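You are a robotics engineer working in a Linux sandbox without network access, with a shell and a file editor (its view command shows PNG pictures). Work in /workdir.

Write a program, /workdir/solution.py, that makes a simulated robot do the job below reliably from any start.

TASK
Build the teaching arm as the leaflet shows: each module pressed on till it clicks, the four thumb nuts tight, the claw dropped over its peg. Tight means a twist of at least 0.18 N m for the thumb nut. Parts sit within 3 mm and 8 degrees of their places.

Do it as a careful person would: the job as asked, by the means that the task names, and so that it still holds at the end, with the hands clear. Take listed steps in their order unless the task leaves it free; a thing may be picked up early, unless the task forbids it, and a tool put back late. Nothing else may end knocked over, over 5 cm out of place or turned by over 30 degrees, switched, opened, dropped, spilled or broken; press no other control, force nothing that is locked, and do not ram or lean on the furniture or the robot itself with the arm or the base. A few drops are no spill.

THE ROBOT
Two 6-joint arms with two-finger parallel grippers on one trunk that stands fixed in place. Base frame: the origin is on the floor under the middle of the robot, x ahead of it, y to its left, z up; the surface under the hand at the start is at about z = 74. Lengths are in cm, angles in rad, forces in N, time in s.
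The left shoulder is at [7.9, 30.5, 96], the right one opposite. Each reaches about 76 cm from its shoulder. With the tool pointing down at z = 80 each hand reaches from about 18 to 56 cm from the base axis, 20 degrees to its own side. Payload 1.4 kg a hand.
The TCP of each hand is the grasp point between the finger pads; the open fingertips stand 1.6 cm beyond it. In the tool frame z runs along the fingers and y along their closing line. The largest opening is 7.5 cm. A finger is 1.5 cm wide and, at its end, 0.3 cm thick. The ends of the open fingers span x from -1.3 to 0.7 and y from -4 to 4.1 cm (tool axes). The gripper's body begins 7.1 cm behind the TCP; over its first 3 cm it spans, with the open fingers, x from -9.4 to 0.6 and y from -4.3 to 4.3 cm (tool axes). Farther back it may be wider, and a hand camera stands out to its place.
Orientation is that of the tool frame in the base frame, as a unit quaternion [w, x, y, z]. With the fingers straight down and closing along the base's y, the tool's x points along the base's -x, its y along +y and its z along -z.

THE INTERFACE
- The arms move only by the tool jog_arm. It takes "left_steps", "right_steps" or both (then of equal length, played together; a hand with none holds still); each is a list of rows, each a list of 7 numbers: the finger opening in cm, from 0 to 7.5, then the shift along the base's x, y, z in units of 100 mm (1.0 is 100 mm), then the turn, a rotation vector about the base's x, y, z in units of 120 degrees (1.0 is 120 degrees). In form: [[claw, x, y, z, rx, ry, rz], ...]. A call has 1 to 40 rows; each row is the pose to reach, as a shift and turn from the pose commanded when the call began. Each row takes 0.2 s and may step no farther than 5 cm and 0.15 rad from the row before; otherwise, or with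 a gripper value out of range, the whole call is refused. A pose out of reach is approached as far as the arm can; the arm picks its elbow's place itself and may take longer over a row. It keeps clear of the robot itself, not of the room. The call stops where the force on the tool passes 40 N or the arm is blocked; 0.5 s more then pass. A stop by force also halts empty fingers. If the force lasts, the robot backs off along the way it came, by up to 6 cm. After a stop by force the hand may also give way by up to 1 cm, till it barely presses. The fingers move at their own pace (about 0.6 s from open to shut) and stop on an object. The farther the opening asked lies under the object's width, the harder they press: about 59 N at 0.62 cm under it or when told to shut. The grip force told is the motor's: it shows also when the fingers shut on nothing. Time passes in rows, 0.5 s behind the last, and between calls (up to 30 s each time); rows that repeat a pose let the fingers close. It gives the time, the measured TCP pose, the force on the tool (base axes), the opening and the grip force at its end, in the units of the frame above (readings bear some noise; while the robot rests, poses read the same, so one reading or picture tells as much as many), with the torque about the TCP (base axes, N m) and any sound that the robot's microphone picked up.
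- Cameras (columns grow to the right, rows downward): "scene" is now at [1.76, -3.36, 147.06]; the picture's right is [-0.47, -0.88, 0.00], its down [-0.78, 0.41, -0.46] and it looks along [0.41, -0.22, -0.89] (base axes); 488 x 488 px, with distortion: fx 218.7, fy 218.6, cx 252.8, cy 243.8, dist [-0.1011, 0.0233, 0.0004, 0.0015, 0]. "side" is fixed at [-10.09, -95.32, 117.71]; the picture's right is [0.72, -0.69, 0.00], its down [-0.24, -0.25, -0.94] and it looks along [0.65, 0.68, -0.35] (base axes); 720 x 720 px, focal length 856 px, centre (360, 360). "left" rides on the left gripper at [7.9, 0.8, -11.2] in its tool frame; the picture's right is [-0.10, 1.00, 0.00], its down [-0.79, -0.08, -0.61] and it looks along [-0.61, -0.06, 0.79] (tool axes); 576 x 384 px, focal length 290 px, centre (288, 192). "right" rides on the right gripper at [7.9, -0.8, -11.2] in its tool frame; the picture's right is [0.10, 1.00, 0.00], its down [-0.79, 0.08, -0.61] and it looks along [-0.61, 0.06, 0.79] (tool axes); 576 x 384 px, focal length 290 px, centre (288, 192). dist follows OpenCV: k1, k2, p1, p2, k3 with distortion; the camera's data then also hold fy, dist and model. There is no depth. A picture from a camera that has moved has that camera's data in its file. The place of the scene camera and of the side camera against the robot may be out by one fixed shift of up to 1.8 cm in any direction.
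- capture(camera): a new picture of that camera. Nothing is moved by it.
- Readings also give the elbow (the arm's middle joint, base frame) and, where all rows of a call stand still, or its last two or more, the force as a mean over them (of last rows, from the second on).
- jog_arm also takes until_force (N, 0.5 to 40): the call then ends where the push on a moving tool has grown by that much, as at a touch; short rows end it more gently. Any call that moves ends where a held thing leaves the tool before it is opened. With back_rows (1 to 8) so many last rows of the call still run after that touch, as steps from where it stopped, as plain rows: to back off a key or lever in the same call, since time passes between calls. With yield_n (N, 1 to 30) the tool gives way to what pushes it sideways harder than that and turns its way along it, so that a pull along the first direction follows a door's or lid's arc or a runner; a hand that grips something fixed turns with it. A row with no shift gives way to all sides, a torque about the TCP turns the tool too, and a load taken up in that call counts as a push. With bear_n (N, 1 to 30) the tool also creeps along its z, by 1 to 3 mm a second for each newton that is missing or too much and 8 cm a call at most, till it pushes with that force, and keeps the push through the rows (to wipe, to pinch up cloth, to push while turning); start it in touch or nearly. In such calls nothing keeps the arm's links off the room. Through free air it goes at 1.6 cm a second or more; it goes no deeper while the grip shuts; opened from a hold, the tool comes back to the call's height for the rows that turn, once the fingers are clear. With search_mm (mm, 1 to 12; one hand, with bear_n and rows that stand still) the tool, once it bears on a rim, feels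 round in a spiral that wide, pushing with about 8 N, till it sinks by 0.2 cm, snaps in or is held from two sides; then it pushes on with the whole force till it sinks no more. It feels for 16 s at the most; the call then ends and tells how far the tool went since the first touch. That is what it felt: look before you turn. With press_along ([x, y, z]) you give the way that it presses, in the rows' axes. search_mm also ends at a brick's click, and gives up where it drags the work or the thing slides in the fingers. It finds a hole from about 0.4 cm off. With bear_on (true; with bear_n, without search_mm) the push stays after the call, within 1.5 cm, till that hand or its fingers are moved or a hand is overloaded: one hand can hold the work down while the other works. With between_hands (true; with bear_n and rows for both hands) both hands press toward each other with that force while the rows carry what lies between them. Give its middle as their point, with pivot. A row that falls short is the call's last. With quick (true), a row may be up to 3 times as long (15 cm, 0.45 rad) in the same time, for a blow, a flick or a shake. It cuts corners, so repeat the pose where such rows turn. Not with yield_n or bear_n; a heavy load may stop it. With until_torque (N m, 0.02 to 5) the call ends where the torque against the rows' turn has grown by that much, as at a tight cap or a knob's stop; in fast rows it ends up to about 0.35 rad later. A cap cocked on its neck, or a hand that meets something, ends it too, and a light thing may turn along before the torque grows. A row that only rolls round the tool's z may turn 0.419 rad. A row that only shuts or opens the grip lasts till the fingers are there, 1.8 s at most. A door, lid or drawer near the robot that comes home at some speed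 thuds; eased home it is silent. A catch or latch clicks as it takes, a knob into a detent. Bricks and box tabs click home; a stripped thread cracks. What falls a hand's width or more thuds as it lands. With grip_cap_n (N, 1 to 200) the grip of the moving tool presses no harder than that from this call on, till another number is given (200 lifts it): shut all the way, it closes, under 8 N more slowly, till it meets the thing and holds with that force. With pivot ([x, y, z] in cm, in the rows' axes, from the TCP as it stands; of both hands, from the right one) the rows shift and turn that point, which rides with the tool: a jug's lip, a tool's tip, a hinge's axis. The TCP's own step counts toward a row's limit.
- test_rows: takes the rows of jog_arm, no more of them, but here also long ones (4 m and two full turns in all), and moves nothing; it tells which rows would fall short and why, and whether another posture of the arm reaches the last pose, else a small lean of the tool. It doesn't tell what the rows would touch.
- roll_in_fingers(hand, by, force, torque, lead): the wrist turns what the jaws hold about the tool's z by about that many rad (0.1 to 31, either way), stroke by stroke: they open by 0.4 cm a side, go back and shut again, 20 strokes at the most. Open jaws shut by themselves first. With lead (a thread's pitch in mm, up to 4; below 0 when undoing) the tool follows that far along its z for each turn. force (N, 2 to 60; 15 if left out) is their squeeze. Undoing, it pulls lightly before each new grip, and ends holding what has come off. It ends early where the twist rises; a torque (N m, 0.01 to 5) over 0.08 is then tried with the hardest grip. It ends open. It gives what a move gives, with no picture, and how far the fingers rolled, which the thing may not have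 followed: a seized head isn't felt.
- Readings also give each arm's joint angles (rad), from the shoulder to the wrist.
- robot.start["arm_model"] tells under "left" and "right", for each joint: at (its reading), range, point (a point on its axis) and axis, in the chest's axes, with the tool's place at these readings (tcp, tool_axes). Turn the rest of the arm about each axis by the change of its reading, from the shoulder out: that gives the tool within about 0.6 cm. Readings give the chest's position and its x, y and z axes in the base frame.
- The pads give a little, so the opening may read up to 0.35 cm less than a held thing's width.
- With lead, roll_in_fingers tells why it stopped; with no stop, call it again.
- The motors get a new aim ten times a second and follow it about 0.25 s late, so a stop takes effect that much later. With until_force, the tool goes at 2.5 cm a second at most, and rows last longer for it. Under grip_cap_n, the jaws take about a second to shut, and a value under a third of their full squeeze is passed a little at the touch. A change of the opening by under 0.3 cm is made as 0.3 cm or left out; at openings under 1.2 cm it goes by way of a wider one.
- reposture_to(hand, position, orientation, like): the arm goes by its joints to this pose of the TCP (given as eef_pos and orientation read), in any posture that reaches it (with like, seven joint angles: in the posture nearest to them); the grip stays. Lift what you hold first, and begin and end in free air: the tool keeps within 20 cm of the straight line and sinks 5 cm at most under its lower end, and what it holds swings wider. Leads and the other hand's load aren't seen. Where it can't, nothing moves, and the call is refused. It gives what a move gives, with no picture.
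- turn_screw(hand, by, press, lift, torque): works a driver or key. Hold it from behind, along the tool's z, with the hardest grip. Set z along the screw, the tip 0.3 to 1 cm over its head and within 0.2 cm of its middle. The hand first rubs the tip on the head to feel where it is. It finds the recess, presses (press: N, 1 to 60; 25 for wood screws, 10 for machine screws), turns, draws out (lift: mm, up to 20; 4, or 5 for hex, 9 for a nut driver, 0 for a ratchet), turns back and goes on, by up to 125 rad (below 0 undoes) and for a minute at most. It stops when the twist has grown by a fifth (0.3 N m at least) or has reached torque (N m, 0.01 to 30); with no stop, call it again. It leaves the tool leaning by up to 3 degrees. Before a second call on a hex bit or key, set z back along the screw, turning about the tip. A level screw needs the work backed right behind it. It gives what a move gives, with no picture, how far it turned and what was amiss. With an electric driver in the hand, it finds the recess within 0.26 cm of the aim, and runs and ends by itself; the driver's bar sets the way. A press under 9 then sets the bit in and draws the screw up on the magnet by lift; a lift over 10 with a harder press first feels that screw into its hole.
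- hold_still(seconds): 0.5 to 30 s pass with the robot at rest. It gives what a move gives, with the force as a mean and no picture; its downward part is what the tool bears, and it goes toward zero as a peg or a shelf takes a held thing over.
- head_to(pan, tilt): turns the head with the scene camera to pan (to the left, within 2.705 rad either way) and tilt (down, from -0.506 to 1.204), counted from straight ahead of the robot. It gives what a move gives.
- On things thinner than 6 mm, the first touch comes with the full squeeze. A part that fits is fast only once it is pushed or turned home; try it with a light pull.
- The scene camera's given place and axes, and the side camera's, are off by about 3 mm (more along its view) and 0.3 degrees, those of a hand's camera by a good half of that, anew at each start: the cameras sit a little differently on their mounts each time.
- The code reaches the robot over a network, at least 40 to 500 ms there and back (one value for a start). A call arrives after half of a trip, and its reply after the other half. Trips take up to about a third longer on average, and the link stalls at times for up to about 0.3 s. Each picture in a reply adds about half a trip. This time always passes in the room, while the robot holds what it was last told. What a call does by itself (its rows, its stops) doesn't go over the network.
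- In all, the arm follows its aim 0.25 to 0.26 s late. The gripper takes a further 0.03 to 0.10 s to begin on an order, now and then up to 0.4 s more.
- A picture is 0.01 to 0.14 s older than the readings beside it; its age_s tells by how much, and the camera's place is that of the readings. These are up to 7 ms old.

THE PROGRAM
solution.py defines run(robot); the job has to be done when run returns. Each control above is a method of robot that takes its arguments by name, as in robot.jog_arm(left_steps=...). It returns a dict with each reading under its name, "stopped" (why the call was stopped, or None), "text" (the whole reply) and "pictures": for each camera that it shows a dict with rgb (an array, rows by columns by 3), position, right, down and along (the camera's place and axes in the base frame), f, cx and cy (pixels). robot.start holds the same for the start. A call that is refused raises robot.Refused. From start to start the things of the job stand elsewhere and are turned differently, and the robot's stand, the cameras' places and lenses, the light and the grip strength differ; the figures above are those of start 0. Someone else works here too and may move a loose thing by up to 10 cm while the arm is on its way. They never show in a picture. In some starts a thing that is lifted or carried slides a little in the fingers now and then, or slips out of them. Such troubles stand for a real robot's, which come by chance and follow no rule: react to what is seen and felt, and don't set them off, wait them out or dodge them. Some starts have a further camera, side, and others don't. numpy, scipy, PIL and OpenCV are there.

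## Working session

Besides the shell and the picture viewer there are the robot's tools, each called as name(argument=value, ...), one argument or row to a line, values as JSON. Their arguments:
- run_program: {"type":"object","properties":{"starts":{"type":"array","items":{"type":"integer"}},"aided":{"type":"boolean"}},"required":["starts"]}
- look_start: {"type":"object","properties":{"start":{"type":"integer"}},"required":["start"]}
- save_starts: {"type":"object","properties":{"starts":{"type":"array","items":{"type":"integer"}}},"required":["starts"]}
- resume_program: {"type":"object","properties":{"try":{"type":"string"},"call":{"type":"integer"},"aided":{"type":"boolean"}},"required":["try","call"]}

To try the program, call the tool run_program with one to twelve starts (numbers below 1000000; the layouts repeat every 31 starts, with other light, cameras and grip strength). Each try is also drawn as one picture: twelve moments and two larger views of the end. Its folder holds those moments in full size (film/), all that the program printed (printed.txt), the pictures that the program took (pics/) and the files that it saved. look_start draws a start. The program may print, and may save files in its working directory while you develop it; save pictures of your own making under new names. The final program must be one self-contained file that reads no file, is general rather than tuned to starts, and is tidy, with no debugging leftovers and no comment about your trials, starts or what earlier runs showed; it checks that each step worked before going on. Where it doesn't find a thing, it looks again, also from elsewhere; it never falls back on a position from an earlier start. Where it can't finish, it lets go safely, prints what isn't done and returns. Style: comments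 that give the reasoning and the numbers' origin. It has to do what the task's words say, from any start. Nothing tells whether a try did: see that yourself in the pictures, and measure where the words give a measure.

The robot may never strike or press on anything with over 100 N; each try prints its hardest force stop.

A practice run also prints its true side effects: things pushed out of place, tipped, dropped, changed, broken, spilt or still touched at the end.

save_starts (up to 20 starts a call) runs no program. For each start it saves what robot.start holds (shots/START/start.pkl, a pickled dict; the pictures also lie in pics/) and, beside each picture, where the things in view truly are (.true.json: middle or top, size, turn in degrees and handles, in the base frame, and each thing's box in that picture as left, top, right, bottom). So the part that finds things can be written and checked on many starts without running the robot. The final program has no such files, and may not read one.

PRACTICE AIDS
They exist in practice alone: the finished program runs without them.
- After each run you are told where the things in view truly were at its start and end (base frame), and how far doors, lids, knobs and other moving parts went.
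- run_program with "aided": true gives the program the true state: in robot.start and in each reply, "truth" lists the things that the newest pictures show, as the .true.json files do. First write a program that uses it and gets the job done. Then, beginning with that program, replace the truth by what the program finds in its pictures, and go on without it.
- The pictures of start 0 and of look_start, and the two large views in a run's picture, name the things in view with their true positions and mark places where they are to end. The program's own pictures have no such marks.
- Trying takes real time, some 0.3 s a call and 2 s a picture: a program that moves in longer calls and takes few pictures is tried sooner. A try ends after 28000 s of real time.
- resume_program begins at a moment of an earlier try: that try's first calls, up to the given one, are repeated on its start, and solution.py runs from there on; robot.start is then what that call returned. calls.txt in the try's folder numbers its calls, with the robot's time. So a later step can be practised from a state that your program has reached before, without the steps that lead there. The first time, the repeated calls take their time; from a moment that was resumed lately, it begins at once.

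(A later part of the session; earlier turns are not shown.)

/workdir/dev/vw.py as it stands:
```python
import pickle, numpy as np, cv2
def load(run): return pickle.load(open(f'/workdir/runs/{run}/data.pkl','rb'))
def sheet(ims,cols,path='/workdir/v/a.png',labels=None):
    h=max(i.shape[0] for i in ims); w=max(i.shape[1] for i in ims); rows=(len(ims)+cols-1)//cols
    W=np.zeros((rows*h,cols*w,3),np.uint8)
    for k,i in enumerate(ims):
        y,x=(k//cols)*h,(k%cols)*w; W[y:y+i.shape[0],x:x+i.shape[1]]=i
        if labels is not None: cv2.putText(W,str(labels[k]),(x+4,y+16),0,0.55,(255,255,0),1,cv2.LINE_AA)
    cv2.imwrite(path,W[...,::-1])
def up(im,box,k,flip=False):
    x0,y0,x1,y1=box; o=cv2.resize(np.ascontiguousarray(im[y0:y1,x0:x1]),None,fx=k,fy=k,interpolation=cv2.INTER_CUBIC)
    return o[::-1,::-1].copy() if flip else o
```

```bash
cd /workdir; cat src/f_world.py
```

```text
# ---------------------------------------------------------------- finding and following things

TRAY_SLOTS = {f'{kind} {n + 1}': pose((7.5 - 5 * n, y, TRAY_TOP))
              for kind, y in (('spacer', 2.8), ('nut', -2.8)) for n in range(4)}
# Large and many-coloured things are sought first, so that small ones can't be seen in them.
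SOUGHT = ['base', 'leaflet', 'tray', 'deck', 'board', 'battery', 'radio', 'disc', 'forearm',
          'upper', 'claw', 'shoulder', 'servo', 'elbow', 'head']
PLATEAUS = {'tray': TRAY_TOP, 'stand': STAND_TOP, 'base': BASE_TOP, 'deck': .55}
# The kit is laid out with its x to the robot's right, give or take 45 degrees.
LAID_OUT = about(2, np.arange(-145, -30, 11) * DEG)
UPRIGHT = about(2, np.arange(0, 360, 12) * DEG)
TOPPLED = np.concatenate([UPRIGHT @ about(axis, angle * DEG) for axis, angle in
                          ((0, 90), (0, -90), (1, 90), (1, -90), (0, 180))])
HALF_TURN = pose(yaw=np.pi)
FLAT_STEPS = [0, 1, 5]          # the ways in which a thing can move on a level surface
# The leaflet is found by its foot, with a strip of table before it.
LEAFLET_FOOT = Shape(Shape([box(WHITE, (0, 9), 41.5, (-.2, 0))]).placed(
    pose(R=about(1, -LEAFLET_SLOPE))) + [box(TABLE, (-2.5, 0), 41.5, (0, .1))])
# The share of a thing's expected edges that shows when it is where it is thought to be is
# about 0.8, and under 0.4 when it is not.
SURE, ASTRAY = .6, .45


def best_pose(evidence, shape, poses, spread, rounds=5, views=1):
    """The best of the poses in the given pictures, bettered by ever smaller random steps.

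    spread gives the steps' axes and sizes, a row for each. Returns a merit (1: the whole shape
    shows in its own colours, in that many views at least) and the pose.
    """
    def score(poses, thinning=1):
        return sum(np.array(e.score(shape, poses, thinning)) for e in evidence)

    if len(poses) > 100:
        rough = np.concatenate([score(poses[i:i + 500], 5)[0] for i in range(0, len(poses), 500)])
        poses = poses[np.argsort(-rough)[:100]]
    chance, middle = np.random.default_rng(0), pose(shape.middle)
    for size in .65 ** np.arange(rounds + 1):
        scores = score(poses)
        best, (gain, shown, whole) = poses[scores[0].argmax()], scores[:, scores[0].argmax()]
        steps = size * chance.normal(size=(40, len(spread))) @ spread
        steps[0] = 0
        poses = np.array([nudged(best @ middle, step) for step in steps]) @ inv(middle)
    return gain / 3 / max(shown, .8 * views * whole / len(evidence)), best


class World:
    """The arms and the things on the table, kept up to date from hand-camera pictures."""

    def __init__(self, robot):
        self.kalman = Filter()
        self.arms = [Arm(robot, side, self.kalman) for side in ('right', 'left')]
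        self.things = {name: Thing(self.kalman, name)
                       for name in SOUGHT + ['stand'] + list(TRAY_SLOTS)}
        for name, slot in TRAY_SLOTS.items():
            self[name].rest_on(self['tray'], slot, spread6(.04, .02, .5, 0))
        self['stand'].rest_on(self['deck'], pose(-UP * STAND_TOP), spread6(.05, 0, 0, 1))

    def __getitem__(self, name):
        return self.things[name]

    def known(self, but=()):
        return [t for t in self.things.values() if t.known and t not in but]

    def family(self, thing):
        """The thing and all that stands on it."""
        return [t for t in self.things.values()
                if t is thing or t.found and thing in t.chain() and t.name != 'stand']

    def ground(self, places):
        """The height of the level surface under each place."""
        level = np.full(len(places), TABLE_Z)
        for thing in self.known():
            if thing.name in PLATEAUS:
                inside = (abs(move(inv(thing.pose), places)[:, :2]) < thing.shape.high[:2]).all(1)
                level[inside] = np.maximum(level[inside], thing.pose[2, 3] + PLATEAUS[thing.name])
        return level

    # ---- following

    def study(self, arm, view):
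        """Updates all from a picture; returns how well it bears out each thing that it shows."""
        things = [t for t in self.known() if t.name not in ('leaflet', 'stand')]
        supports = {}
        while True:
            others = self.known(but=things)
            step, drop, edges = fit_edges(self.kalman, view, arm.camera, things, lambda: [
                (t.shape, t.pose) for t in others] + arm.hand_items())
            clear = {t: e.support() for t, e in edges.items() if e.trust.sum() > 8}
            supports.update(clear)
            astray = [t for t in clear if clear[t] < ASTRAY]
            if not astray:
                self.kalman.settle(drop)
                self.edges = edges; snap(self, arm, view, supports)     #DEV
                return supports
            self.kalman.shift(-step)
            things = [t for t in things if t not in astray]

    def shown(self, thing, supports):
        return max(supports.get(t, 0) for t in self.family(thing))

    def confirm(self, arm, view, supports, thing):
        """Makes sure that the picture shows the thing, and what it stands on, where they are."""
        for doubted in dict.fromkeys([thing.chain()[-1], thing]):
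            if self.shown(doubted, supports) < SURE:
                if not self.recover(arm, view, doubted):
                    doubted.found = False
                    raise Setback(f'the {doubted.name} is not where it was')
                supports = self.study(arm, view)
        for stray, support in supports.items():
            near = np.linalg.norm(stray.pose[:3, 3] - arm.tool.pose[:3, 3]) < 25
            if support < .25 and near and stray.parent is None and stray is not thing:
                self.find(arm, view, stray)

    def follow_held(self, arm, view):
        """As study, allowing that the thing in the hand has slid along the pads."""
        thing, before = arm.held, self.kalman.save()
        supports = self.study(arm, view)
        if supports.get(thing, 0) < max(SURE, .88 * thing.support):
            steady = self.kalman.save()
            self.kalman.restore(before)
            slide = np.array([.4, .03, .4, DEG, 10 * DEG, DEG])
            self.kalman.loosen(thing, slide)
            slid = self.study(arm, view)
            if slid.get(thing, 0) < ASTRAY and self.relock(arm, view, thing, 2 * slide):
                slid = self.study(arm, view)
            if slid.get(thing, 0) > max(ASTRAY, supports.get(thing, 0) + .04):
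                log('   SLID', fmt(step_between(before[1][self.kalman.members.index(thing)]['local'], thing.local)), supports.get(thing), slid[thing])   #DEV
                supports = slid
            else:
                self.kalman.restore(steady)
        thing.support = supports.get(thing, 0)
        return supports

    # ---- searching

    def evidence(self, arm, view, but=()):
        return Evidence(view, arm.camera.pose,
                        [(t.shape, t.pose) for t in self.known(but)] + arm.hand_items())

    def whole_shape(self, thing):
        family = self.family(thing)
        if len(family) == 1:
            return thing.shape
        return Shape([solid for t in family for solid in t.shape.placed(inv(thing.pose) @ t.pose)])

    def may_lie_at(self, spots):
        """Whether spots are within an arm's 76 cm, and not at the leaflet with its white margin."""
        reach = np.min([np.linalg.norm((spots - arm.foot)[:, :2], axis=1) for arm in self.arms], 0)
        free = (reach < 77) & (spots[:, 0] > 20)
        if self['leaflet'].known:
            x, y, _ = move(inv(self['leaflet'].pose), spots).T
            free &= (x < 0) | (abs(y) > 23)
        return free

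    def search(self, thing, evidence, turns, levels):
        """Where the thing shows best when lying on one of the levels, and how convincingly."""
        shape = self.whole_shape(thing)
        cell = .3 + .06 * shape.radius
        poses, spots_at = [], {}
        for R, level in itertools.product(turns, levels):
            height = round(level - (CUBE * (shape.high - shape.low) / 2 @ R[2]).min(), 2)
            if (level, height) not in spots_at:
                spots = np.unique((evidence.spots(shape, height)[:, :2] / cell).round(), axis=0)
                spots = np.c_[spots * cell, np.full(len(spots), height)]
                keep = self.may_lie_at(spots)
                if thing.name not in PLATEAUS:
                    keep &= abs(self.ground(spots) - level) < .1
                spots_at[level, height] = spots[keep]
            poses.append(pose(spots_at[level, height] - R @ shape.middle, R))
        poses = np.concatenate(poses)
        if not len(poses):
            return 0, None
        return best_pose([evidence], shape, poses, np.diag(spread6(.6 * cell, 0, 0, 6))[FLAT_STEPS])

    def recover(self, arm, view, thing):
        """Looks for a thing near its last place, then all over the picture."""
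        return (self.relock(arm, view, thing, spread6(1, .3 if thing.parent else 0, 0, 8))
                or self.find(arm, view, thing))

    def relock(self, arm, view, thing, spread):
        """Catches a thing that is a little farther off than its edges can be followed."""
        saved, shape = self.kalman.save(), self.whole_shape(thing)
        axes = thing.parent.pose[:3, :3] if thing.parent else np.eye(3)
        steps = np.diag(np.hypot(spread, spread6(0, .3, 0, 0))) @ np.kron(np.eye(2), axes.T)
        poses = np.array([nudged(thing.pose, step)
                          for step in np.random.default_rng(0).normal(size=(400, 6)) @ steps])
        _, T = best_pose([self.evidence(arm, view, self.family(thing))], shape, poses, steps / 2)
        seen = inv(arm.camera.pose) @ T
        self.kalman.loosen(thing, spread)
        if thing is not arm.held:
            self.kalman.loosen(arm, .1 * np.array(arm.ERROR_SPREAD))
        thing.found = True
        thing.insist(arm.camera, seen, [.2, .2, .6] + [4 * DEG] * 3)
        return self.accept(arm, view, thing, saved)

    def find(self, arm, view, thing):
        """Searches the whole picture for a thing that has been moved or has fallen."""
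        saved, last = self.kalman.save(), thing.pose
        thing.found = False
        evidence = self.evidence(arm, view)
        levels = [TABLE_Z] + [t.pose[2, 3] + PLATEAUS[t.name] for t in self.known()
                              if t.name in PLATEAUS and thing.name not in ('base', 'tray')]
        if thing.name == 'deck':
            levels = [TABLE_Z, TABLE_Z + STAND_TOP]
        finds = [self.search(thing, evidence, UPRIGHT, levels)]
        if thing.name not in PLATEAUS:
            merit, T = self.search(thing, evidence, TOPPLED, levels)
            finds.append((merit - .08, T))
        for merit, T in sorted(finds, key=lambda find: -find[0]):
            log('   find', thing.name, round(float(merit), 2), T is not None and (T[:3, 3].round(1), round(lean_of(T) / DEG)))   #DEV
            if merit < .2:
                break
            # Most parts look the same after half a turn: take the lesser turn then.
            shape = self.whole_shape(thing)
            turned = T @ pose(shape.middle) @ HALF_TURN @ pose(-shape.middle)
            gains = evidence.score(shape, np.array([T, turned]))[0]
            if gains[1] > .93 * gains[0] and (turned[:3, :3] * last[:3, :3]).sum() > (
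                    T[:3, :3] * last[:3, :3]).sum():
                T = turned
            level = lean_of(T) < .1 and thing.name != 'deck'
            thing.rest_on(None, T, spread6(1, .05, .5, 6) if level else spread6(1, .4, 5, 6))
            if self.accept(arm, view, thing, saved):
                return True
        self.kalman.restore(saved)
        return False

    def accept(self, arm, view, thing, saved):
        """Keeps a guess at a thing's place if the picture's edges bear it out."""
        support = self.shown(thing, self.study(arm, view))
        log('   guess', thing.name, round(float(support), 2), thing.pose[:3, 3], round(yaw_of(thing.pose) / DEG))   #DEV
        if support < SURE:
            self.kalman.restore(saved)
        return support >= SURE

    def read_peg(self, arm, view, disc):
        """Only its small peg shows how the round disc is turned, so that takes a near picture."""
        poses = disc.pose @ pose(yaw=np.arange(-90, 90, 4) * DEG)
        evidence = self.evidence(arm, view, but=[disc])
        T = poses[evidence.score(DISC_TOP, poses)[0].argmax()]
        if T[1, 0] > 0:
            T = T @ HALF_TURN
        log('   peg', round(yaw_of(disc.pose) / DEG), round(yaw_of(T) / DEG))   #DEV
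        if abs(step_between(disc.pose, T)[5]) > 6 * DEG:
            disc.rest_on(None, T, spread6(.2, .05, .5, 5))
            self.study(arm, view)

    # ---- the first look round

    @staticmethod
    def take_tint(arm, views):
        """Takes the table's colour from the pictures' top rows, which show little else."""
        tint = np.median(np.vstack([view.features[:100:3, ::3] for view in views]), (0, 1))
        arm.table_tint = arm.table_tint + tint
        for view in views:
            view.features -= tint

    def sight_base(self, arm, view):
        arm.recall(view)
        base = self['base']
        return self.search(base, self.evidence(arm, view, but=[base]), LAID_OUT, [TABLE_Z])

    def survey(self, shots):
        """Finds every thing from pictures (arm, view) of the whole table."""
        base, lying = self['base'], spread6(1, .02, .1, 6)
        # The base's known shape first tells each arm how far off its readings are.
        for arm in self.arms:
            views = [view for owner, view in shots if owner is arm]
            self.take_tint(arm, views)
            finds = [self.sight_base(arm, view) for view in views]
            order = np.argsort([-merit for merit, _ in finds])
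            merit, T = finds[order[0]]
            log('base merits', arm.side, np.array([m for m, _ in finds]))   #DEV
            if merit > .15:
                arm.recall(views[order[0]])
                seen = inv(arm.camera.pose) @ T
                if not base.known:
                    base.rest_on(None, T, spread6(10, .02, .1, 60))
                base.insist(arm.camera, seen, [.6, .6, 2.] + [6 * DEG] * 3)
                for k in order:
                    arm.recall(views[k])
                    self.study(arm, views[k])
        evidence = []
        for arm, view in shots:
            arm.recall(view)
            evidence.append(self.evidence(arm, view))
        for name in SOUGHT[1:]:
            thing = self[name]
            if name == 'leaflet':
                # It stands behind the base, facing the robot.
                poses = np.array([pose(base.pose[:3, 3] + [x, y, 0], yaw=yaw * DEG)
                                  for x in range(10, 34, 2) for y in range(-15, 16, 3)
                                  for yaw in (-8, 0, 8)])
                finds = [(1, best_pose(evidence, LEAFLET_FOOT, poses,
                                       np.diag(lying)[FLAT_STEPS])[1])]
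            else:
                level = TABLE_Z + (STAND_TOP if name == 'deck' else 0)
                finds = [self.search(thing, e, LAID_OUT, [level]) for e in evidence]
                # A look-alike seldom shows at the same spot from elsewhere.
                finds = [best_pose(evidence, self.whole_shape(thing), T[None],
                                   np.diag(lying)[FLAT_STEPS] / 2, rounds=2, views=2)
                         for merit, T in finds if merit > .2]
            merit, T = max(finds, key=lambda find: find[0], default=(0, None))
            thing.merit = round(float(merit), 2)   #DEV
            if merit > 0:
                before = self.known()
                thing.rest_on(None, T, lying)
                for e in evidence:
                    e.explain([(t.shape, t.pose) for t in self.known(but=before)])
        for arm, view in shots:
            arm.recall(view)
            for thing, support in self.study(arm, view).items():
                thing.support = max(thing.support, support)
        log('survey', {n: (getattr(self[n], 'merit', 0), round(float(self[n].support), 2)) for n in SOUGHT})   #DEV
        for name in SOUGHT[2:]:
            self[name].found &= self[name].support > ASTRAY
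```

```bash
cd /workdir; cat src/g_plan.py; cat dev/rec.py dev/lg.sh dev/ovs.py dev/m_full.py dev/mk.py
```

```text
# ---------------------------------------------------------------- keeping clear

def finger_points():
    sections = np.array(FINGER_SECTIONS)[::-1]
    points = []
    for z in (1.65, 1.1, .5, -.2, -1, -1.9, -2.9, -4, -5, -6, -7.1):
        x0, x1, thickness = (np.interp(z, sections[:, 0], sections[:, k]) for k in (1, 2, 3))
        count = int(np.ceil((x1 - x0) / (.7 - .12 * z))) + 1
        points += [(x, y, z) for x in np.linspace(x0, x1, count) for y in (0, thickness)]
    return np.array(points)


FINGER_POINTS = finger_points()
# Balls (x, y, z, radius) around the gripper's body, the wrist, the camera and its strut.
HAND_BALLS = np.array([(x, y, -8.8, 1.8) for x in (-7.8, -4.4, -1.) for y in (-2.8, 0, 2.8)]
                      + [(-4.4, 0, z, 3.8) for z in (-11.5, -15, -19)]
                      + [(x, 0, -13., 1.2) for x in (1, 3.5)]
                      + [(x, y, z, 1.75) for x, z in ((6.3, -13.3), (8.2, -12.3)) for y in (-1, 1)])
PLATFORM = Shape([box(ANY, (-12, 15.5), 90., (82, 92))])       # what the arms are bolted to


def clearance(world, arm, qs, opening, ignore=(), floor=TABLE_Z):
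    """The free space around the arm and its load at each set of joint angles, less a margin."""
    qs = np.atleast_2d(qs)
    local = np.vstack([(FINGER_POINTS + [0, opening / 2, 0]) * [1, side, 1] for side in SIDES]
                      + [HAND_BALLS[:, :3]])
    radii = np.r_[np.zeros(2 * len(FINGER_POINTS)), HAND_BALLS[:, 3]]
    radii = radii + .04 * np.linalg.norm(local - [0, 0, 1.], axis=1)
    if arm.held:
        skin = move(arm.held.local, arm.held.shape.skin()[0][::4])
        local, radii = np.vstack([local, skin]), np.r_[radii, np.full(len(skin), .1)]
    points = move_each(arm.true_pose(qs) @ arm.tool.local, local)
    joints = arm.skeleton(arm.bent(qs))[1]
    links = np.array([[1, 0, 0], [.5, .5, 0], [.25, .75, 0], [0, 1, 0], [0, 0, 1]]) @ joints[:, 2:]
    points, radii = np.concatenate([points, links], 1), np.r_[radii, np.full(5, 6.)]
    free = points[..., 2] - floor
    obstacles = [(t.shape, t.pose) for t in world.known(ignore) if t is not arm.held]
    for shape, T in obstacles + [(PLATFORM, np.eye(4))]:
        inside = (points - T[:3, 3]) @ T[:3, :3]
        near = np.maximum(shape.low - inside, inside - shape.high).max(-1) < radii + 4
        if near.any():
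            free[near] = np.minimum(free[near], shape.distance(inside[near]))
    return np.minimum((free - radii).min(1), 4)


def lifted(arm, q, level):
    """Joint angles with the tool raised to this level, drawn in where the reach needs it."""
    T = arm.true_pose(q)
    inward = unit((arm.foot - T[:3, 3]) * [1, 1, 0])
    shifts = np.outer(np.arange(0, 25, 1.5), inward) + UP * max(0, level - T[2, 3])
    options = arm.joints_for(pose(shifts) @ T @ arm.tool.local)
    return options[np.argmax(arm.room(options) > min(.08, arm.room(q) - .01))]


def travel(world, arm, goal, opening=None):
    """Moves to joint angles by the lowest of a few routes that keeps well clear of everything."""
    opening = arm.opening if opening is None else opening
    width = arm.gap if arm.held else max(opening, arm.gap)
    if not np.isfinite(goal).all():
        raise Setback('the arm cannot reach that far')
    heights = arm.true_pose([arm.q, goal])[:, 2, 3]
    routes = [[arm.q, goal]] + [[arm.q, lifted(arm, arm.q, level), lifted(arm, goal, level), goal]
                                for level in heights.min() + np.array([3, 6, 9, 13, 17, 22, 28])]
    best = None
    for route in routes:
        if not np.isfinite(route).all():
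            continue
        path = np.array([route[0]] + [q for a, b in zip(route, route[1:])
                                      for q in arm.between(a, b, 1.2)])
        # Loose parts may have been moved unseen, so the way also stays above the tallest.
        free = clearance(world, arm, path, width, floor=TABLE_Z + 4.5)
        hops = np.linalg.norm(np.diff(arm.true_pose(path)[:, :3, 3], axis=0), axis=1)
        run = np.r_[0, np.cumsum(hops)]
        # The ends may be tight, but the way has to open out from them.
        wanted = np.minimum(2.5, np.minimum(free[0] + .15 * run, free[-1] + .15 * (run[-1] - run)))
        shortfall = (wanted - free).max()
        if best is None or shortfall < best[0] - .1:
            best = shortfall, path, free
        if shortfall < .3:
            break
    shortfall, path, free = best
    if free.min() < min(0, free[0], free[-1]) - .1:
        raise Setback('there is no clear way')
    # The arm trails its aim and cuts corners, so it goes slowly where there is little room.
    rows, k = [], 0
    while k < len(path) - 1:
        k = min(k + int(np.clip(free[max(0, k - 3):k + 5].min(), 1, 3.5)), len(path) - 1)
        rows.append(path[k])
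    arm.jog(rows + rows[-1:], opening)
    # At rest in free air the command lies within a few millimetres of the reading.
    reading = arm.forward(arm.q)
    limit = spread6(.4, .4, 1.5, 1.5)
    lag = np.clip(step_between(reading, arm.forward(arm.aim)), -limit, limit)
    arm.aim = arm.inverse(nudged(reading, lag))
    arm.drag = np.clip(4 * (goal - path[max(0, len(path) - 5)]), -arm.STICTION, arm.STICTION)
    arm.offset = arm.aim - arm.q - arm.drag


def vantage(world, arm, spot, height=23., swing=0.):
    """Joint angles that show the hand camera a spot, a little short of where the fingers hide it.

    The tool is that high above the table and heads away from the shoulder, turned by swing.
    """
    way = (spot - arm.foot)[:2]
    for rise, tilt in itertools.product((0, 6), (0, 10, 20, 30, -10, -20, 40)):
        R = tool_axes(np.arctan2(way[1], way[0]) + swing, tilt * DEG)
        eye, sight = R @ arm.camera.local[:3, 3], R @ about(1, -28 * DEG) @ UP
        length = (TABLE_Z + height + rise + eye[2] - spot[2]) / -sight[2]
        q = arm.joints_for(pose(spot - length * sight - eye, R))
        if arm.room(q) > .1 and clearance(world, arm, q, WIDEST)[0] > 2:
            return q
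    return None


# ---------------------------------------------------------------- choosing grips

PAD = np.array([-.4, 0, .9])        # the middle of a fingertip's pad, in the tool frame
FIRST_TURN = -50 * DEG              # what a nut is turned by before it is let go

# The closing direction in degrees (None: any), the place and width between the pads, the least
# height of the fingertips, the best height of the pads and the top of the faces that they press,
# all in the part's frame; last, what speaks against the hold.
Hold = collections.namedtuple('Hold', 'closing x y width floor best top cost', defaults=[0.])
# Who takes a part how, how it is turned on arrival, and how far the fingers open at each end.
Plan = collections.namedtuple('Plan', 'cost arm grip spin opening release')


class Part:
    """How a part goes on: onto what, where, how deep it slides in, and how it can be held."""

    def __init__(self, name, host, place, depth, clicks, holds):
        self.name, self.host, self.seat, self.depth = name, host, pose(place), depth
        self.kind, self.clicks = name.rstrip(' 1234'), clicks
        self.holds = [Hold(*hold) for hold in holds]


# In the leaflet's order. A depth is the height of the wall, peg or stud that the part goes over.
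PARTS = [
    Part('board', 'base', (6.79, 3.02, 1.4), .5, True,
         [(0, 0, 0, 5.6, .65, 0, 1.35), (90, 0, 0, 4., .65, 0, 1.35, .4)]),
    Part('battery', 'base', (6.79, -3.79, 1.4), .5, False,
         [(0, 0, 0, 5.6, .7, 0, 1.8), (90, 0, 0, 3., .7, 0, 1.8, .4)]),
    Part('servo', 'base', (-4.21, 0, 1.4), .5, True,
         [(0, 0, 0, 4., .9, 2.2, 3.5), (90, 0, 0, 2., .9, 2.2, 3.5, .4)]),
    Part('radio', 'board', (1.39, 0, 1.7), .64, True,
         [(0, 0, 0, 1.4, .3, 0, 1.9), (90, 0, 0, 2.4, .3, 0, 1.9, .4)]),
    *[Part(f'spacer {n + 1}', 'base', (x, y, 1.4), 5., False, [(None, 0, 0, 1.4, 1., 2.6, 3.8)])
      for n, (x, y) in enumerate(STUDS)],
    # On its stand the fingertips can reach below the deck; on the table they have to touch that.
    Part('deck', 'base', (-4.2, 0, 5.2), 1.2, False,
         [hold for floor, cost in ((-.6, 0), (0, .5)) for hold in
          [(90, 0, 0, 5.2, floor, 0, .54, cost)] + [(0, x, y, 2.2, floor, 0, .54, cost + .4)
                                                    for x in (-4.5, 4.5) for y in (-3.8, 3.8)]]),
    *[Part(f'nut {n + 1}', 'base', (x, y, 5.8), .58, False, [(None, 0, 0, 2.5, .25, 0, 1.2)])
      for n, (x, y) in enumerate(STUDS)],
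    Part('disc', 'servo', (0, 0, 4.42), .82, True, [(None, 0, 0, 5.2, .25, 0, 1.3)]),
    Part('shoulder', 'disc', (0, 0, 1.3), .88, True,
         [(0, 0, 0, 4.2, .5, 1.8, 3.35), (90, 0, 0, 2.85, .5, 2.1, 3., .4)]),
    Part('upper', 'shoulder', (0, 0, 3.4), .88, True,
         [(0, 0, 0, 3., .3, 1., 5.75), (90, 0, 0, 3., .5, 2.5, 5.75)]),
    Part('elbow', 'upper', (0, 0, 5.8), .88, True,
         [(0, 0, 0, 3.2, .4, 1.5, 2.65), (90, 0, 0, 2.45, .4, 1.7, 2.3, .4)]),
    Part('forearm', 'elbow', (0, 0, 2.7), .88, True,
         [(90, .3, 0, 2.4, .25, 0, 1.75), (0, 0, 0, 1.36, 1.8, 0, 2.6, .4)]),
    Part('head', 'forearm', (0, 0, 1.75), .88, True,
         [(90, 0, 0, 2.6, .3, 1.3, 2.35), (0, .24, 0, 2.7, .4, 1.6, 2.2, .4)]),
    Part('claw', 'forearm', (7.5, 0, .45), .88, False,
         [(90, -.2, 0, 3.35, .3, 0, 2.), (0, 0, 0, 3., 1.25, 0, 2., .4)]),
]


class Grip:
    """One way to hold a part: the tool's pose in the part's frame, and the hold that it uses.

    The pads come to the hold's faces turned by skew, and find the part that much wider.
    """

    def __init__(self, shape, hold, heading, tilt, skew=0.):
        self.shape, self.hold, self.heading, self.tilt, self.skew = shape, hold, heading, tilt, skew
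        R = tool_axes(heading + skew, tilt)
        tips = ((np.array([[-.9, 0, 1.65], [.4, 0, 1.65]]) - PAD) @ R[2]).min()
        # Tilted far, the hand has to take hold higher up to keep its camera off the table.
        camera = ((HAND_BALLS[:, :3] - PAD) @ R[2] - HAND_BALLS[:, 3]).min()
        height = max(hold.best, hold.floor - tips, min(.9 - camera, hold.top - .75 - tips))
        self.centre = np.array([hold.x, hold.y, height])
        self.pose, self.width = pose(self.centre - R @ PAD, R), hold.width
        if skew:
            skin = shape.skin()[0] - self.centre
            near = (skin[:, 2] > tips) & (np.linalg.norm(skin[:, :2], axis=1) < hold.width / 2 + 1)
            self.width = max(hold.width, 2 * abs(skin[near] @ R[:, 1]).max() + .1)
        # The more the tool is tilted, the flatter the camera sees a joint and the more a push slides.
        self.cost = 2.5 * (tilt - 10 * DEG) ** 2 + hold.cost + 6 * abs(skew)

    @property
    def standoff(self):
        """How far the tool has to draw back for its fingertips to be 2 cm clear of the part."""
        distances = np.arange(4.5, 12, .5)
        tips = move(self.pose, np.outer(1.65 - distances, UP))
        return distances[np.argmax(self.shape.distance(tips) > 2)]


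def back(T, distance):
    """A tool's pose drawn back along its fingers."""
    return T @ pose(-UP * distance)


@functools.cache
def grips_of(part, fitting):
    """The grips for fitting a part, or those for merely moving it, which may be rougher."""
    grips = []
    for hold, tilt in itertools.product(part.holds, [*range(-20, 51, 5), 53, 55, 57]):
        round_hold = hold.closing is None
        rough = tilt > 50 and not (fitting or round_hold or part.kind == 'deck')
        grips += [Grip(SHAPES[part.kind], hold, heading * DEG, tilt * DEG, skew * DEG)
                  for heading in (range(0, 360, 15) if round_hold
                                  else (hold.closing + 90, hold.closing + 270))
                  for skew in (range(-36, 37, 9) if rough else [0])]
    costs = np.array([grip.cost for grip in grips]) * (1 if fitting else .3)
    return grips, np.array([grip.pose for grip in grips]), costs


def strain(arm, poses, rise):
    """How awkward it is to go straight up by rise from these tool poses; inf if impossible."""
    qs = np.array([arm.joints_for(raised(poses, height)) for height in (-.5, rise)])
    room = arm.room(qs).min(0)
    cost = (np.maximum(.3 - room, 0) * 6) ** 2 + .3 * np.nan_to_num(qs[0, ..., 4:] ** 2).sum(-1)
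    return np.where(room > .05, cost, np.inf)


def hand_room(world, arm, thing, poses, grip, rise, spares):
    """The widest of these extra openings with which the hand has room, and how much it has."""
    poses = [*poses, *(back(poses[-1], d) for d in (1.5, 3, 5)),
             *(raised(poses[0], h) for h in (rise / 2, rise))]
    qs = arm.joints_for(np.array(poses))
    if not np.isfinite(qs).all():
        return None, -1
    for spare in spares:
        opening = min(grip.width + spare, WIDEST)
        free = clearance(world, arm, qs, opening, ignore=[thing],
                         floor=TABLE_Z - .3 * (grip.hold.floor == 0)).min()
        if free > .05:
            break
    return opening, free


def plan_move(world, part, source, target, fitting, whim):
    """The easiest arm and grip for taking a part from one pose to another: a Plan, or None.

    whim(n) gives random costs, so that a fresh attempt does not repeat a grip that failed.
    """
    thing, (grips, poses, costs) = world[part.name], grips_of(part, fitting)
    rise = part.depth + 2 if fitting else 2.5
    ends = pose(yaw=np.array([0, FIRST_TURN] if fitting and part.kind == 'nut' else [0.]))
    # A part that is round all over may arrive turned any way.
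    spins = pose(yaw=np.arange(0, 360, 15 if part.kind in ('nut', 'spacer') else 360) * DEG)
    options = []
    for arm in world.arms:
        cost = strain(arm, source @ poses, 3.5) + costs + whim(len(grips))
        able = np.flatnonzero(np.isfinite(cost))
        for spin in spins if len(able) else []:
            there = strain(arm, (target @ spin @ ends)[:, None] @ poses[able], rise).mean(0)
            options += [(c, arm, grips[k], spin) for c, k in zip(cost[able] + there, able)
                        if np.isfinite(c)]
    best, checked = None, {}
    for cost, arm, grip, spin in sorted(options, key=lambda option: option[0])[:400]:
        if best and cost > best.cost:
            break
        if (arm, grip) not in checked:
            checked[arm, grip] = hand_room(world, arm, thing, [source @ grip.pose], grip, 3.5,
                                           (2.4, 1.6, 1.1))
        opening, free = checked[arm, grip]
        if free < 0:
            continue
        release, free_there = hand_room(world, arm, thing, target @ spin @ ends @ grip.pose, grip,
                                        rise, (1.4, .9))
        cost += .6 * (2.4 + grip.width - opening) + 3 * max(0, .2 - min(free, free_there))
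        if free_there > 0 and (not best or cost < best.cost):
            best = Plan(cost, arm, grip, spin, opening, release)
    return best


def free_spots(world, thing):
    """Level poses of a thing on bare table, before and beside the base."""
    y = world['base'].pose[1, 3]
    places = np.array([(x, y + dy, TABLE_Z) for x in range(33, 58, 4) for dy in range(-32, 33, 4)])
    free = np.min([t.shape.distance(move(inv(t.pose), places + UP))
                   for t in world.known(but=[thing])], 0)
    places = places[free > thing.shape.radius + 2]
    centred = pose(-thing.shape.middle * [1, 1, 0])
    return pose(places[:, None], yaw=np.arange(-180, 1, 30) * DEG).reshape(-1, 4, 4) @ centred


def plan_stopover(world, part, source, target, whim):
    """A spot on the table by way of which a part reaches its seat with ease.

    The hand takes a new grip there, or the other hand takes over. Returns the cost of the second
    move, the spot and the plan of the first move, or None.
    """
    spots = free_spots(world, world[part.name])
    legs = np.full((2, len(spots)), np.inf)
    for arm in world.arms:
        for leg, end, rise, fitting in ((legs[0], source, 3.5, False),
                                        (legs[1], target, part.depth + 2, True)):
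            _, poses, costs = grips_of(part, fitting)
            cost = strain(arm, end @ poses, rise) + costs
            best = [k for k in np.argsort(cost)[:14] if np.isfinite(cost[k])]
            if best and len(spots):
                through = strain(arm, spots[:, None] @ poses[best], 3.5) + cost[best]
                np.minimum(leg, through.min(1), out=leg)
    total = .5 * legs[0] + legs[1] + whim(len(spots))
    found = []
    for k in np.argsort(total)[:60:3]:
        first = np.isfinite(total[k]) and plan_move(world, part, source, spots[k], False, whim)
        second = first and plan_move(world, part, spots[k], target, True, whim)
        if second:
            found.append((second.cost + .2 * first.cost, spots[k], first))
        if len(found) == 3:
            break
    return min(found, key=lambda option: option[0], default=None)


def stroke_poses(tilt, headings):
    """The tool's poses around a nut at the origin, its fingertips kept well above the deck."""
    return pose(yaw=headings) @ Grip(SHAPES['nut'], Hold(None, 0, 0, 2.5, .35, 0, 0), 0, tilt).pose


def plan_strokes(world, nut, place, opening, last_arm):
    """The arm and the tool poses, in clockwise order, that run a nut down soonest.

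    Upright, the hand reaches only the near studs; tilted, it swings about the nut's axis.
    """
    best = np.inf, None, None
    for arm, tilt in itertools.product(world.arms, np.arange(5, 56, 5) * DEG):
        way = place - arm.foot
        poses = stroke_poses(tilt, np.arctan2(way[1], way[0]) + np.arange(100, -101, -5) * DEG)
        qs = arm.joints_for(pose(place) @ poses)
        able = arm.room(qs) > .08
        if able.sum() > 6:
            able[able] = clearance(world, arm, qs[able], opening, ignore=[nut]) > 0
        longest = max((list(run) for ok, run in itertools.groupby(range(len(able)), able.item) if ok),
                      key=len, default=[])
        sweep = 5 * len(longest) - 5
        if sweep >= 30:
            # Seven turns; a stroke loses some 20 degrees to lag and 1.4 s to the fingers.
            seconds = 2500 / (sweep - 20) * (sweep / 50 + 1.4) + 12 * (arm is not last_arm)
            if seconds + 25 * tilt < best[0]:
                best = seconds + 25 * tilt, arm, poses[longest]
    if best[1] is None:
        raise Setback('no hand has room to turn it')
    return best[1:]
import pickle, time, sys, traceback, io, os
class Recorder:
    """logs every call and reply (pictures by number)"""
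    def __init__(s,robot,n=0):
        s.r=robot; s.start=robot.start; s.Refused=robot.Refused; s.n=n; s.f=open('calls.pkl','wb'); s.clock=robot.start.get('clock',0)
        pickle.dump(dict(robot.start),s.f); s.truth=robot.start.get('truth')
    def __getattr__(s,name):
        if name.startswith('__'): raise AttributeError(name)
        fn=getattr(s.r,name)
        def call(**kw):
            t=time.time(); r=fn(**kw); s.n+=1; s.clock=r.get('clock',s.clock); s.truth=r.get('truth',s.truth)
            d=dict(r)
            if 'pictures' in d: d['pictures']={k:{a:(b if a!='rgb' else cv2.imencode('.png',b,[cv2.IMWRITE_PNG_COMPRESSION,1])[1]) for a,b in v.items()} for k,v in d['pictures'].items()}
            pickle.dump((s.n,name,kw,d,time.time()-t),s.f); s.f.flush(); return r
        return call
class _P(pickle.Pickler):
    def persistent_id(s,o):
        if isinstance(o,type) and globals().get(o.__name__) is o: return ('cls',o.__name__)
        if type(o).__name__ in('Recorder','Replay'): return ('robot',)
        if isinstance(o,Shape):
            for k,v in SHAPES.items():
                if v is o: return ('shape',k)
        if isinstance(o,Part): return ('part',o.name)
        if isinstance(o,(Edges,View,Evidence)): return ('none',)
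def dump(o,path):
    with open(path,'wb') as f: _P(f).dump(o)
def undump(path,robot=None):
    class U(pickle.Unpickler):
        def persistent_load(s,p): return {'cls':lambda:globals()[p[1]],'robot':lambda:robot,'shape':lambda:SHAPES[p[1]],'part':lambda:[x for x in PARTS if x.name==p[1]][0],'none':lambda:None}[p[0]]()
    return U(open(path,'rb')).load()
ROBOT=None; _LOG=None
np.set_printoptions(precision=2,suppress=True,linewidth=220)
def log(*a):
    if a==("",): return
    global _LOG
    if ROBOT is None: return
    if _LOG is None: _LOG=open('log.txt','w')
    print(f'[{ROBOT.n} {ROBOT.clock:.0f}s]',*a,file=_LOG,flush=True)
def fmt(step): return '(%.2f %.2f %.2f|%.1f %.1f %.1f)'%(*step[:3],*(np.asarray(step[3:])/DEG))
def snap(world,arm,view,supports):
    if ROBOT is None: return
    log('look',' '.join(f'{t.name}:{x:.2f}' for t,x in supports.items()))
    """overlay picture for debugging"""
    os.makedirs('ov',exist_ok=True); k=2
    im=cv2.resize(view.rgb.astype('u1'),None,fx=k,fy=k,interpolation=cv2.INTER_CUBIC); Ci=inv(arm.camera.pose)
    for t,e in world.edges.items():
        for p,h in zip((view.project(move(Ci@t.pose,e.points))+.5)*k-.5,e.hit):
            if abs(p).max()<5000: cv2.circle(im,tuple(np.round(p*8).astype(int)),7,(0,255,0) if h>.5 else (255,0,0),-1,cv2.LINE_AA,3)
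    cv2.imwrite(f'ov/{getattr(view,"n",ROBOT.n)}.jpg',im[::-1,::-1,::-1],[cv2.IMWRITE_JPEG_QUALITY,85])
def guarded(fn):
    def run(robot):
        global ROBOT; ROBOT=Recorder(robot); t=time.time()
        try: fn(ROBOT)
        except BaseException as e:
            log(traceback.format_exc()); print('EXC',repr(e)[:100])
        log('real',round(time.time()-t),'cpu',round(time.process_time()))
    return run
#!/bin/bash
# lg.sh run from to [width]: log lines between calls, the looks cut to the held thing
awk -v a=$2 -v b=$3 '{n=substr($1,2)+0} n>=a && n<=b' /workdir/runs/$1/log.txt | grep -v '] look' | sed -e 's/  */ /g' -e 's/ ray .*//' -e 's/\[ /[/g' -e 's/ \]/]/g' | cut -c1-${4:-150}
import sys,cv2,numpy as np
from vw import sheet
# usage: ovs.py cols w h scale run:call ...   crop about the TCP in the (flipped, 2x) overlays
cols,w,h,k=int(sys.argv[1]),int(sys.argv[2]),int(sys.argv[3]),float(sys.argv[4]); ims=[];lab=[]; run=None
for a in sys.argv[5:]:
    if ':' in a: run,a=a.split(':')
    im=cv2.imread(f'/workdir/runs/{run}/ov/{a}.jpg')[...,::-1]; cy=min(430,768-h//2) if h<768 else 384
    ims.append(cv2.resize(im[max(0,cy-h//2):cy+h//2,576-w//2:576+w//2],None,fx=k,fy=k,interpolation=cv2.INTER_AREA)); lab.append(run[-7:]+':'+a)
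sheet(ims,cols,labels=lab)
@guarded
def run(robot):
    Job(robot).run()
# builds solution.py for practice: library + recorder + a main file
import sys,glob
parts=[open(f).read() for f in sorted(glob.glob('/workdir/src/[a-z]_*.py'))]
lib=''.join(parts)+'\n'+open('/workdir/dev/rec.py').read()
open('/workdir/dev/lib.py','w').write(lib)
if len(sys.argv)>1:
    open('/workdir/solution.py','w').write(lib+'\n'+'\n'.join(open(f).read() for f in sys.argv[1:]))
```

```bash
cd /workdir/dev; ls ../runs/020_start31; for s in 31; do ./lg.sh 020_start$s 0 400 170; done
```

```text
calls.pkl
calls.txt
film
film.png
j107_spa2.pkl
j21_boad.pkl
j38_baty.pkl
j58_sero.pkl
j74_rado.pkl
j90_spa1.pkl
log.txt
ov
pics
printed.txt
solution.py
[21 30s] base merits right [0.58 0.68 0.05 0.58 0.04]
[21 30s] base merits left [0.87 0.8 0.88 0.89 0.]
[21 30s] survey {'base': (0, 0.81), 'leaflet': (1.0, 0.0), 'tray': (0.63, 0.87), 'deck': (0.93, 0.78), 'board': (0.11, 0.78), 'battery': (0.94, 0.84), 'radio': (0.24, 0.7
[21 30s] ===== board right 90 10 cost 0.4 7.5 7.0
[24 45s] approach (1.05 0.08 -4.45|0.1 -0.4 0.6) moved (0.00 0.02 0.00|0.0 -0.0 -0.1)
[26 47s] approach (0.51 -0.04 -2.05|-0.1 0.0 -0.3) moved (0.00 0.03 0.01|0.0 -0.0 -0.2)
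[27 51s] gripped 5.47 58.9 [0.5 -1. 4.2] (-0.38 0.35 -0.04|0.4 0.4 -0.2)
[29 53s] lifted (-0.13 -0.01 -0.04|-0.1 0.2 0.2) 0.77 5.47
[31 60s] see enter F (-0.11 -0.06 3.01|0.3 0.2 0.6) F [-0.6 0.4 1.1] aim [0. 0.]
[33 62s] see enter F (-0.10 0.05 1.17|0.1 0.0 -0.3) F [-0.2 -0.2 2.1] aim [0. 0.]
[35 66s] see enter T (0.02 0.00 0.11|-0.2 -0.0 -0.3) F [3.2 -0.8 6.4] aim [0. 0.]
[36 68s] HEARD snap None
[36 68s] push 22 [0.7 1.1 24.3] 1 (-0.21 -0.04 -0.29|0.1 0.5 -0.3)
[38 71s] released (-0.01 -0.03 0.05|0.1 0.2 -0.3) 0.75 clicks 1
[38 71s] ===== battery right 90 10 cost 0.4 7.5 7.0
[40 75s] approach (0.91 0.27 -4.72|0.5 -0.3 0.7) moved (-0.00 -0.00 -0.00|0.0 -0.0 -0.0)
[42 78s] approach (0.34 0.01 -2.11|0.0 0.1 -0.1) moved (-0.00 -0.00 0.00|0.0 -0.0 -0.0)
[43 82s] gripped 5.51 59.1 [2.1 -0.8 3.7] (-0.25 0.04 -0.10|-0.0 0.2 -0.3)
[45 83s] lifted (-0.01 0.00 -0.03|-0.1 0.1 0.1) 0.82 5.51
[47 88s] see enter F (-0.14 0.04 2.79|0.2 0.4 0.8) F [-0.8 -0.6 1.8] aim [0. 0.]
[49 90s] see enter F (-0.08 0.03 1.16|0.2 0.1 -0.0) F [0.3 0.4 1.7] aim [0. 0.]
[51 94s] see enter T (-0.02 -0.13 0.46|-0.3 -0.2 -0.1) F [0.5 0.5 12.] aim [0. 0.]
[53 97s] see enter T (-0.01 -0.01 0.05|-0.2 -0.3 -0.2) F [5.8 0.1 -1.4] aim [0. 0.]
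[54 100s] push 22 [1.2 -1.9 22.5] 0 (-0.12 0.06 -0.23|-0.0 0.1 -0.1)
[56 101s] see push T (-0.03 0.03 0.03|0.1 -0.1 -0.2) F [-1.9 -0.3 1.7] aim [-0.01 -0.01]
[58 104s] released (-0.03 -0.00 0.08|0.0 0.0 -0.3) 0.82 clicks 0
[58 104s] ===== servo right 90 10 cost 0.1 6.4 5.4
[60 108s] approach (1.12 -0.11 -6.01|-0.3 -0.4 -0.6) moved (0.00 0.00 0.00|-0.0 0.0 0.0)
[62 111s] approach (0.41 -0.22 -2.02|0.0 -0.1 -0.1) moved (0.00 -0.00 0.00|-0.0 0.0 0.0)
[63 115s] gripped 3.91 58.9 [-4.4 -1.1 3.2] (-0.10 0.08 0.05|-0.0 -0.2 0.5)
[65 116s] lifted (-0.03 -0.01 -0.02|0.0 0.1 -0.2) 0.78 3.91
[67 121s] see enter F (0.10 -0.02 2.72|0.1 -0.3 -0.7) F [0.3 0.2 0.7] aim [0. 0.]
[69 124s] see enter F (0.14 -0.18 1.12|-0.1 -0.4 -0.3) F [-0.2 0.7 1.3] aim [0. 0.]
[71 127s] see enter T (-0.02 0.07 0.11|-0.2 -0.1 0.3) F [0.5 -1. 4.1] aim [0. 0.]
[72 130s] HEARD snap None
[72 130s] push 22 [-1. 0.3 24.2] 1 (-0.13 -0.16 -0.22|-0.2 0.5 0.1)
[74 133s] released (0.01 0.00 0.02|-0.1 -0.1 0.4) 0.79 clicks 1
[74 133s] ===== radio right 90 40 cost 1.0 3.8 2.8
[76 139s] approach (3.02 0.58 -3.33|-0.6 -1.0 1.5) moved (-0.03 0.03 0.01|-0.0 -0.0 0.9)
[78 142s] approach (1.22 0.29 -1.89|0.4 0.4 -0.3) moved (-0.04 0.04 0.01|-0.0 -0.0 1.1)
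[79 145s] gripped 1.31 59.1 [-6.8 7.2 1.8] (-0.29 -0.04 -0.05|0.1 0.7 -0.6)
[81 147s] lifted (0.01 -0.00 -0.08|0.0 -0.2 -0.0) 0.67 1.31
[83 153s] see enter F (-0.05 -0.24 2.76|-0.4 -0.1 0.8) F [0. -0.4 1.7] aim [0. 0.]
[85 155s] see enter F (-0.02 0.14 1.49|0.2 -0.1 -0.3) F [0.1 0.6 1.5] aim [0. 0.]
[87 158s] see enter T (0.01 0.04 0.43|0.1 -0.2 -0.2) F [-5.1 0. 11.2] aim [0. 0.]
[88 161s] HEARD snap None
[88 161s] push 22 [-7.7 1.3 24.3] 1 (-0.51 -0.16 -0.57|0.0 0.6 -0.3)
[90 164s] released (-0.00 -0.01 0.00|0.1 -0.1 0.3) 0.78 clicks 1
[90 164s] ===== spacer 1 right 120 15 cost 0.0 3.8 2.8
[92 170s] approach (0.63 0.80 -4.53|0.6 0.4 0.2) moved (-0.01 -0.01 -0.00|0.0 0.0 0.0)
[94 172s] approach (0.28 0.34 -2.11|-0.1 0.6 0.0) moved (-0.01 -0.01 0.00|0.0 0.1 -0.0)
[95 175s] gripped 1.29 59.1 [-6.7 -4. 1.] (-0.02 -0.02 0.00|-0.2 -0.1 0.0)
[97 177s] lifted (0.02 0.00 -0.02|-0.0 -0.1 0.0) 0.67 1.29
[99 182s] guess spacer 1 0.31 [55.55 -15.64 83.7] -86
[99 182s] see enter F (-0.08 0.08 6.80|-0.1 -0.0 -0.7) F [4.6 1.8 -0.9] aim [0. 0.]
[101 184s] guess spacer 1 0.37 [55.37 -15.71 81.88] -91
[101 184s] see enter F (-0.08 0.08 5.94|0.4 0.0 -0.4) F [2.5 0.4 0.9] aim [0. 0.]
[103 189s] guess spacer 1 0.18 [55.63 -15.58 81.5] -82
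[103 189s] see enter T (-0.06 0.09 4.68|0.2 0.0 0.4) F [-1.2 -0.2 2.2] aim [0. 0.]
[104 193s] push 2 [-1.7 -0.1 4.7] 0 (-0.11 -0.05 -0.07|0.2 0.3 0.4)
[105 193s] SLID (-0.23 0.01 0.08|-0.1 -3.1 0.0) 0.26440250327952386 0.5377980174868073
[105 193s] see push T (-0.14 0.21 -0.03|2.6 1.7 0.3) F [-1.7 -0.1 4.7] aim [-0.04 0.06]
[107 197s] released (-0.01 0.02 0.02|-0.0 0.0 0.0) 0.47 clicks 0
[107 197s] ===== spacer 2 right 120 20 cost 0.1 3.8 2.8
[109 202s] approach (1.37 0.97 -4.57|0.0 -0.2 -0.6) moved (-0.00 -0.00 0.00|-0.0 0.0 -0.0)
[111 204s] approach (0.39 0.48 -1.87|-0.1 0.0 -0.2) moved (-0.00 -0.00 0.00|-0.0 0.0 -0.0)
[112 207s] gripped 1.29 59.3 [-5.8 -4.3 1.1] (-0.02 0.05 -0.11|-0.0 -0.3 0.5)
[114 208s] lifted (0.01 0.01 -0.02|-0.1 -0.1 0.1) 0.77 1.29
[116 214s] see enter F (0.14 -0.02 7.31|-0.1 0.0 -0.6) F [0.6 0.1 1.4] aim [0. 0.]
[118 217s] see enter F (0.01 -0.04 5.46|-0.1 0.1 -0.4) F [-0.1 0.3 2.6] aim [0. 0.]
[120 220s] see enter T (-0.06 0.06 4.57|-0.2 -0.0 0.2) F [-0.6 -0.8 1.4] aim [0. 0.]
[121 224s] push 2 [2.6 -0.3 8.3] 0 (-0.09 0.01 -0.07|-0.0 0.4 0.3)
[122 224s] guess spacer 2 0.0 [52.04 -25.68 72.5] -103
[122 224s] SETBACK spacer 2 it does not show in the hand | fit:2237 set_on:2215 run:1887 push:1859 see:1766 watch:1729
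[126 236s] guess spacer 2 0.4 [43.29 -53.92 78.22] -137
[126 236s] SETBACK spacer 2 it does not show in the hand | fit:2232 free_hands:2177 put_down:2145 watch:1729
[130 242s] guess spacer 2 0.25 [43.44 -54.13 78.17] -136
[130 242s] SETBACK spacer 2 it does not show in the hand | fit:2232 free_hands:2177 put_down:2145 watch:1729
[134 247s] guess spacer 2 0.41 [43.05 -53.91 78.71] -138
[134 247s] SETBACK spacer 2 it does not show in the hand | fit:2232 free_hands:2177 put_down:2145 watch:1729
[138 253s] guess spacer 2 0.27 [43.29 -54.06 78.25] -136
[138 253s] SETBACK spacer 2 it does not show in the hand | fit:2232 free_hands:2177 put_down:2145 watch:1729
[142 259s] guess spacer 2 0.26 [43.36 -54.09 78.26] -136
[143 264s] END ['spacer 2', 'spacer 3', 'spacer 4', 'deck', 'nut 1', 'nut 2', 'nut 3', 'nut 4', 'disc', 'shoulder', 'upper', 'elbow', 'forearm', 'head', 'claw']
[143 264s] real 513 cpu 31
```

```bash
cd /workdir/dev; python ovs.py 4 500 460 0.8 020_start31:97 99 101 103 105 107 114 116 118 120 122 126
```

```text
(no output)
```

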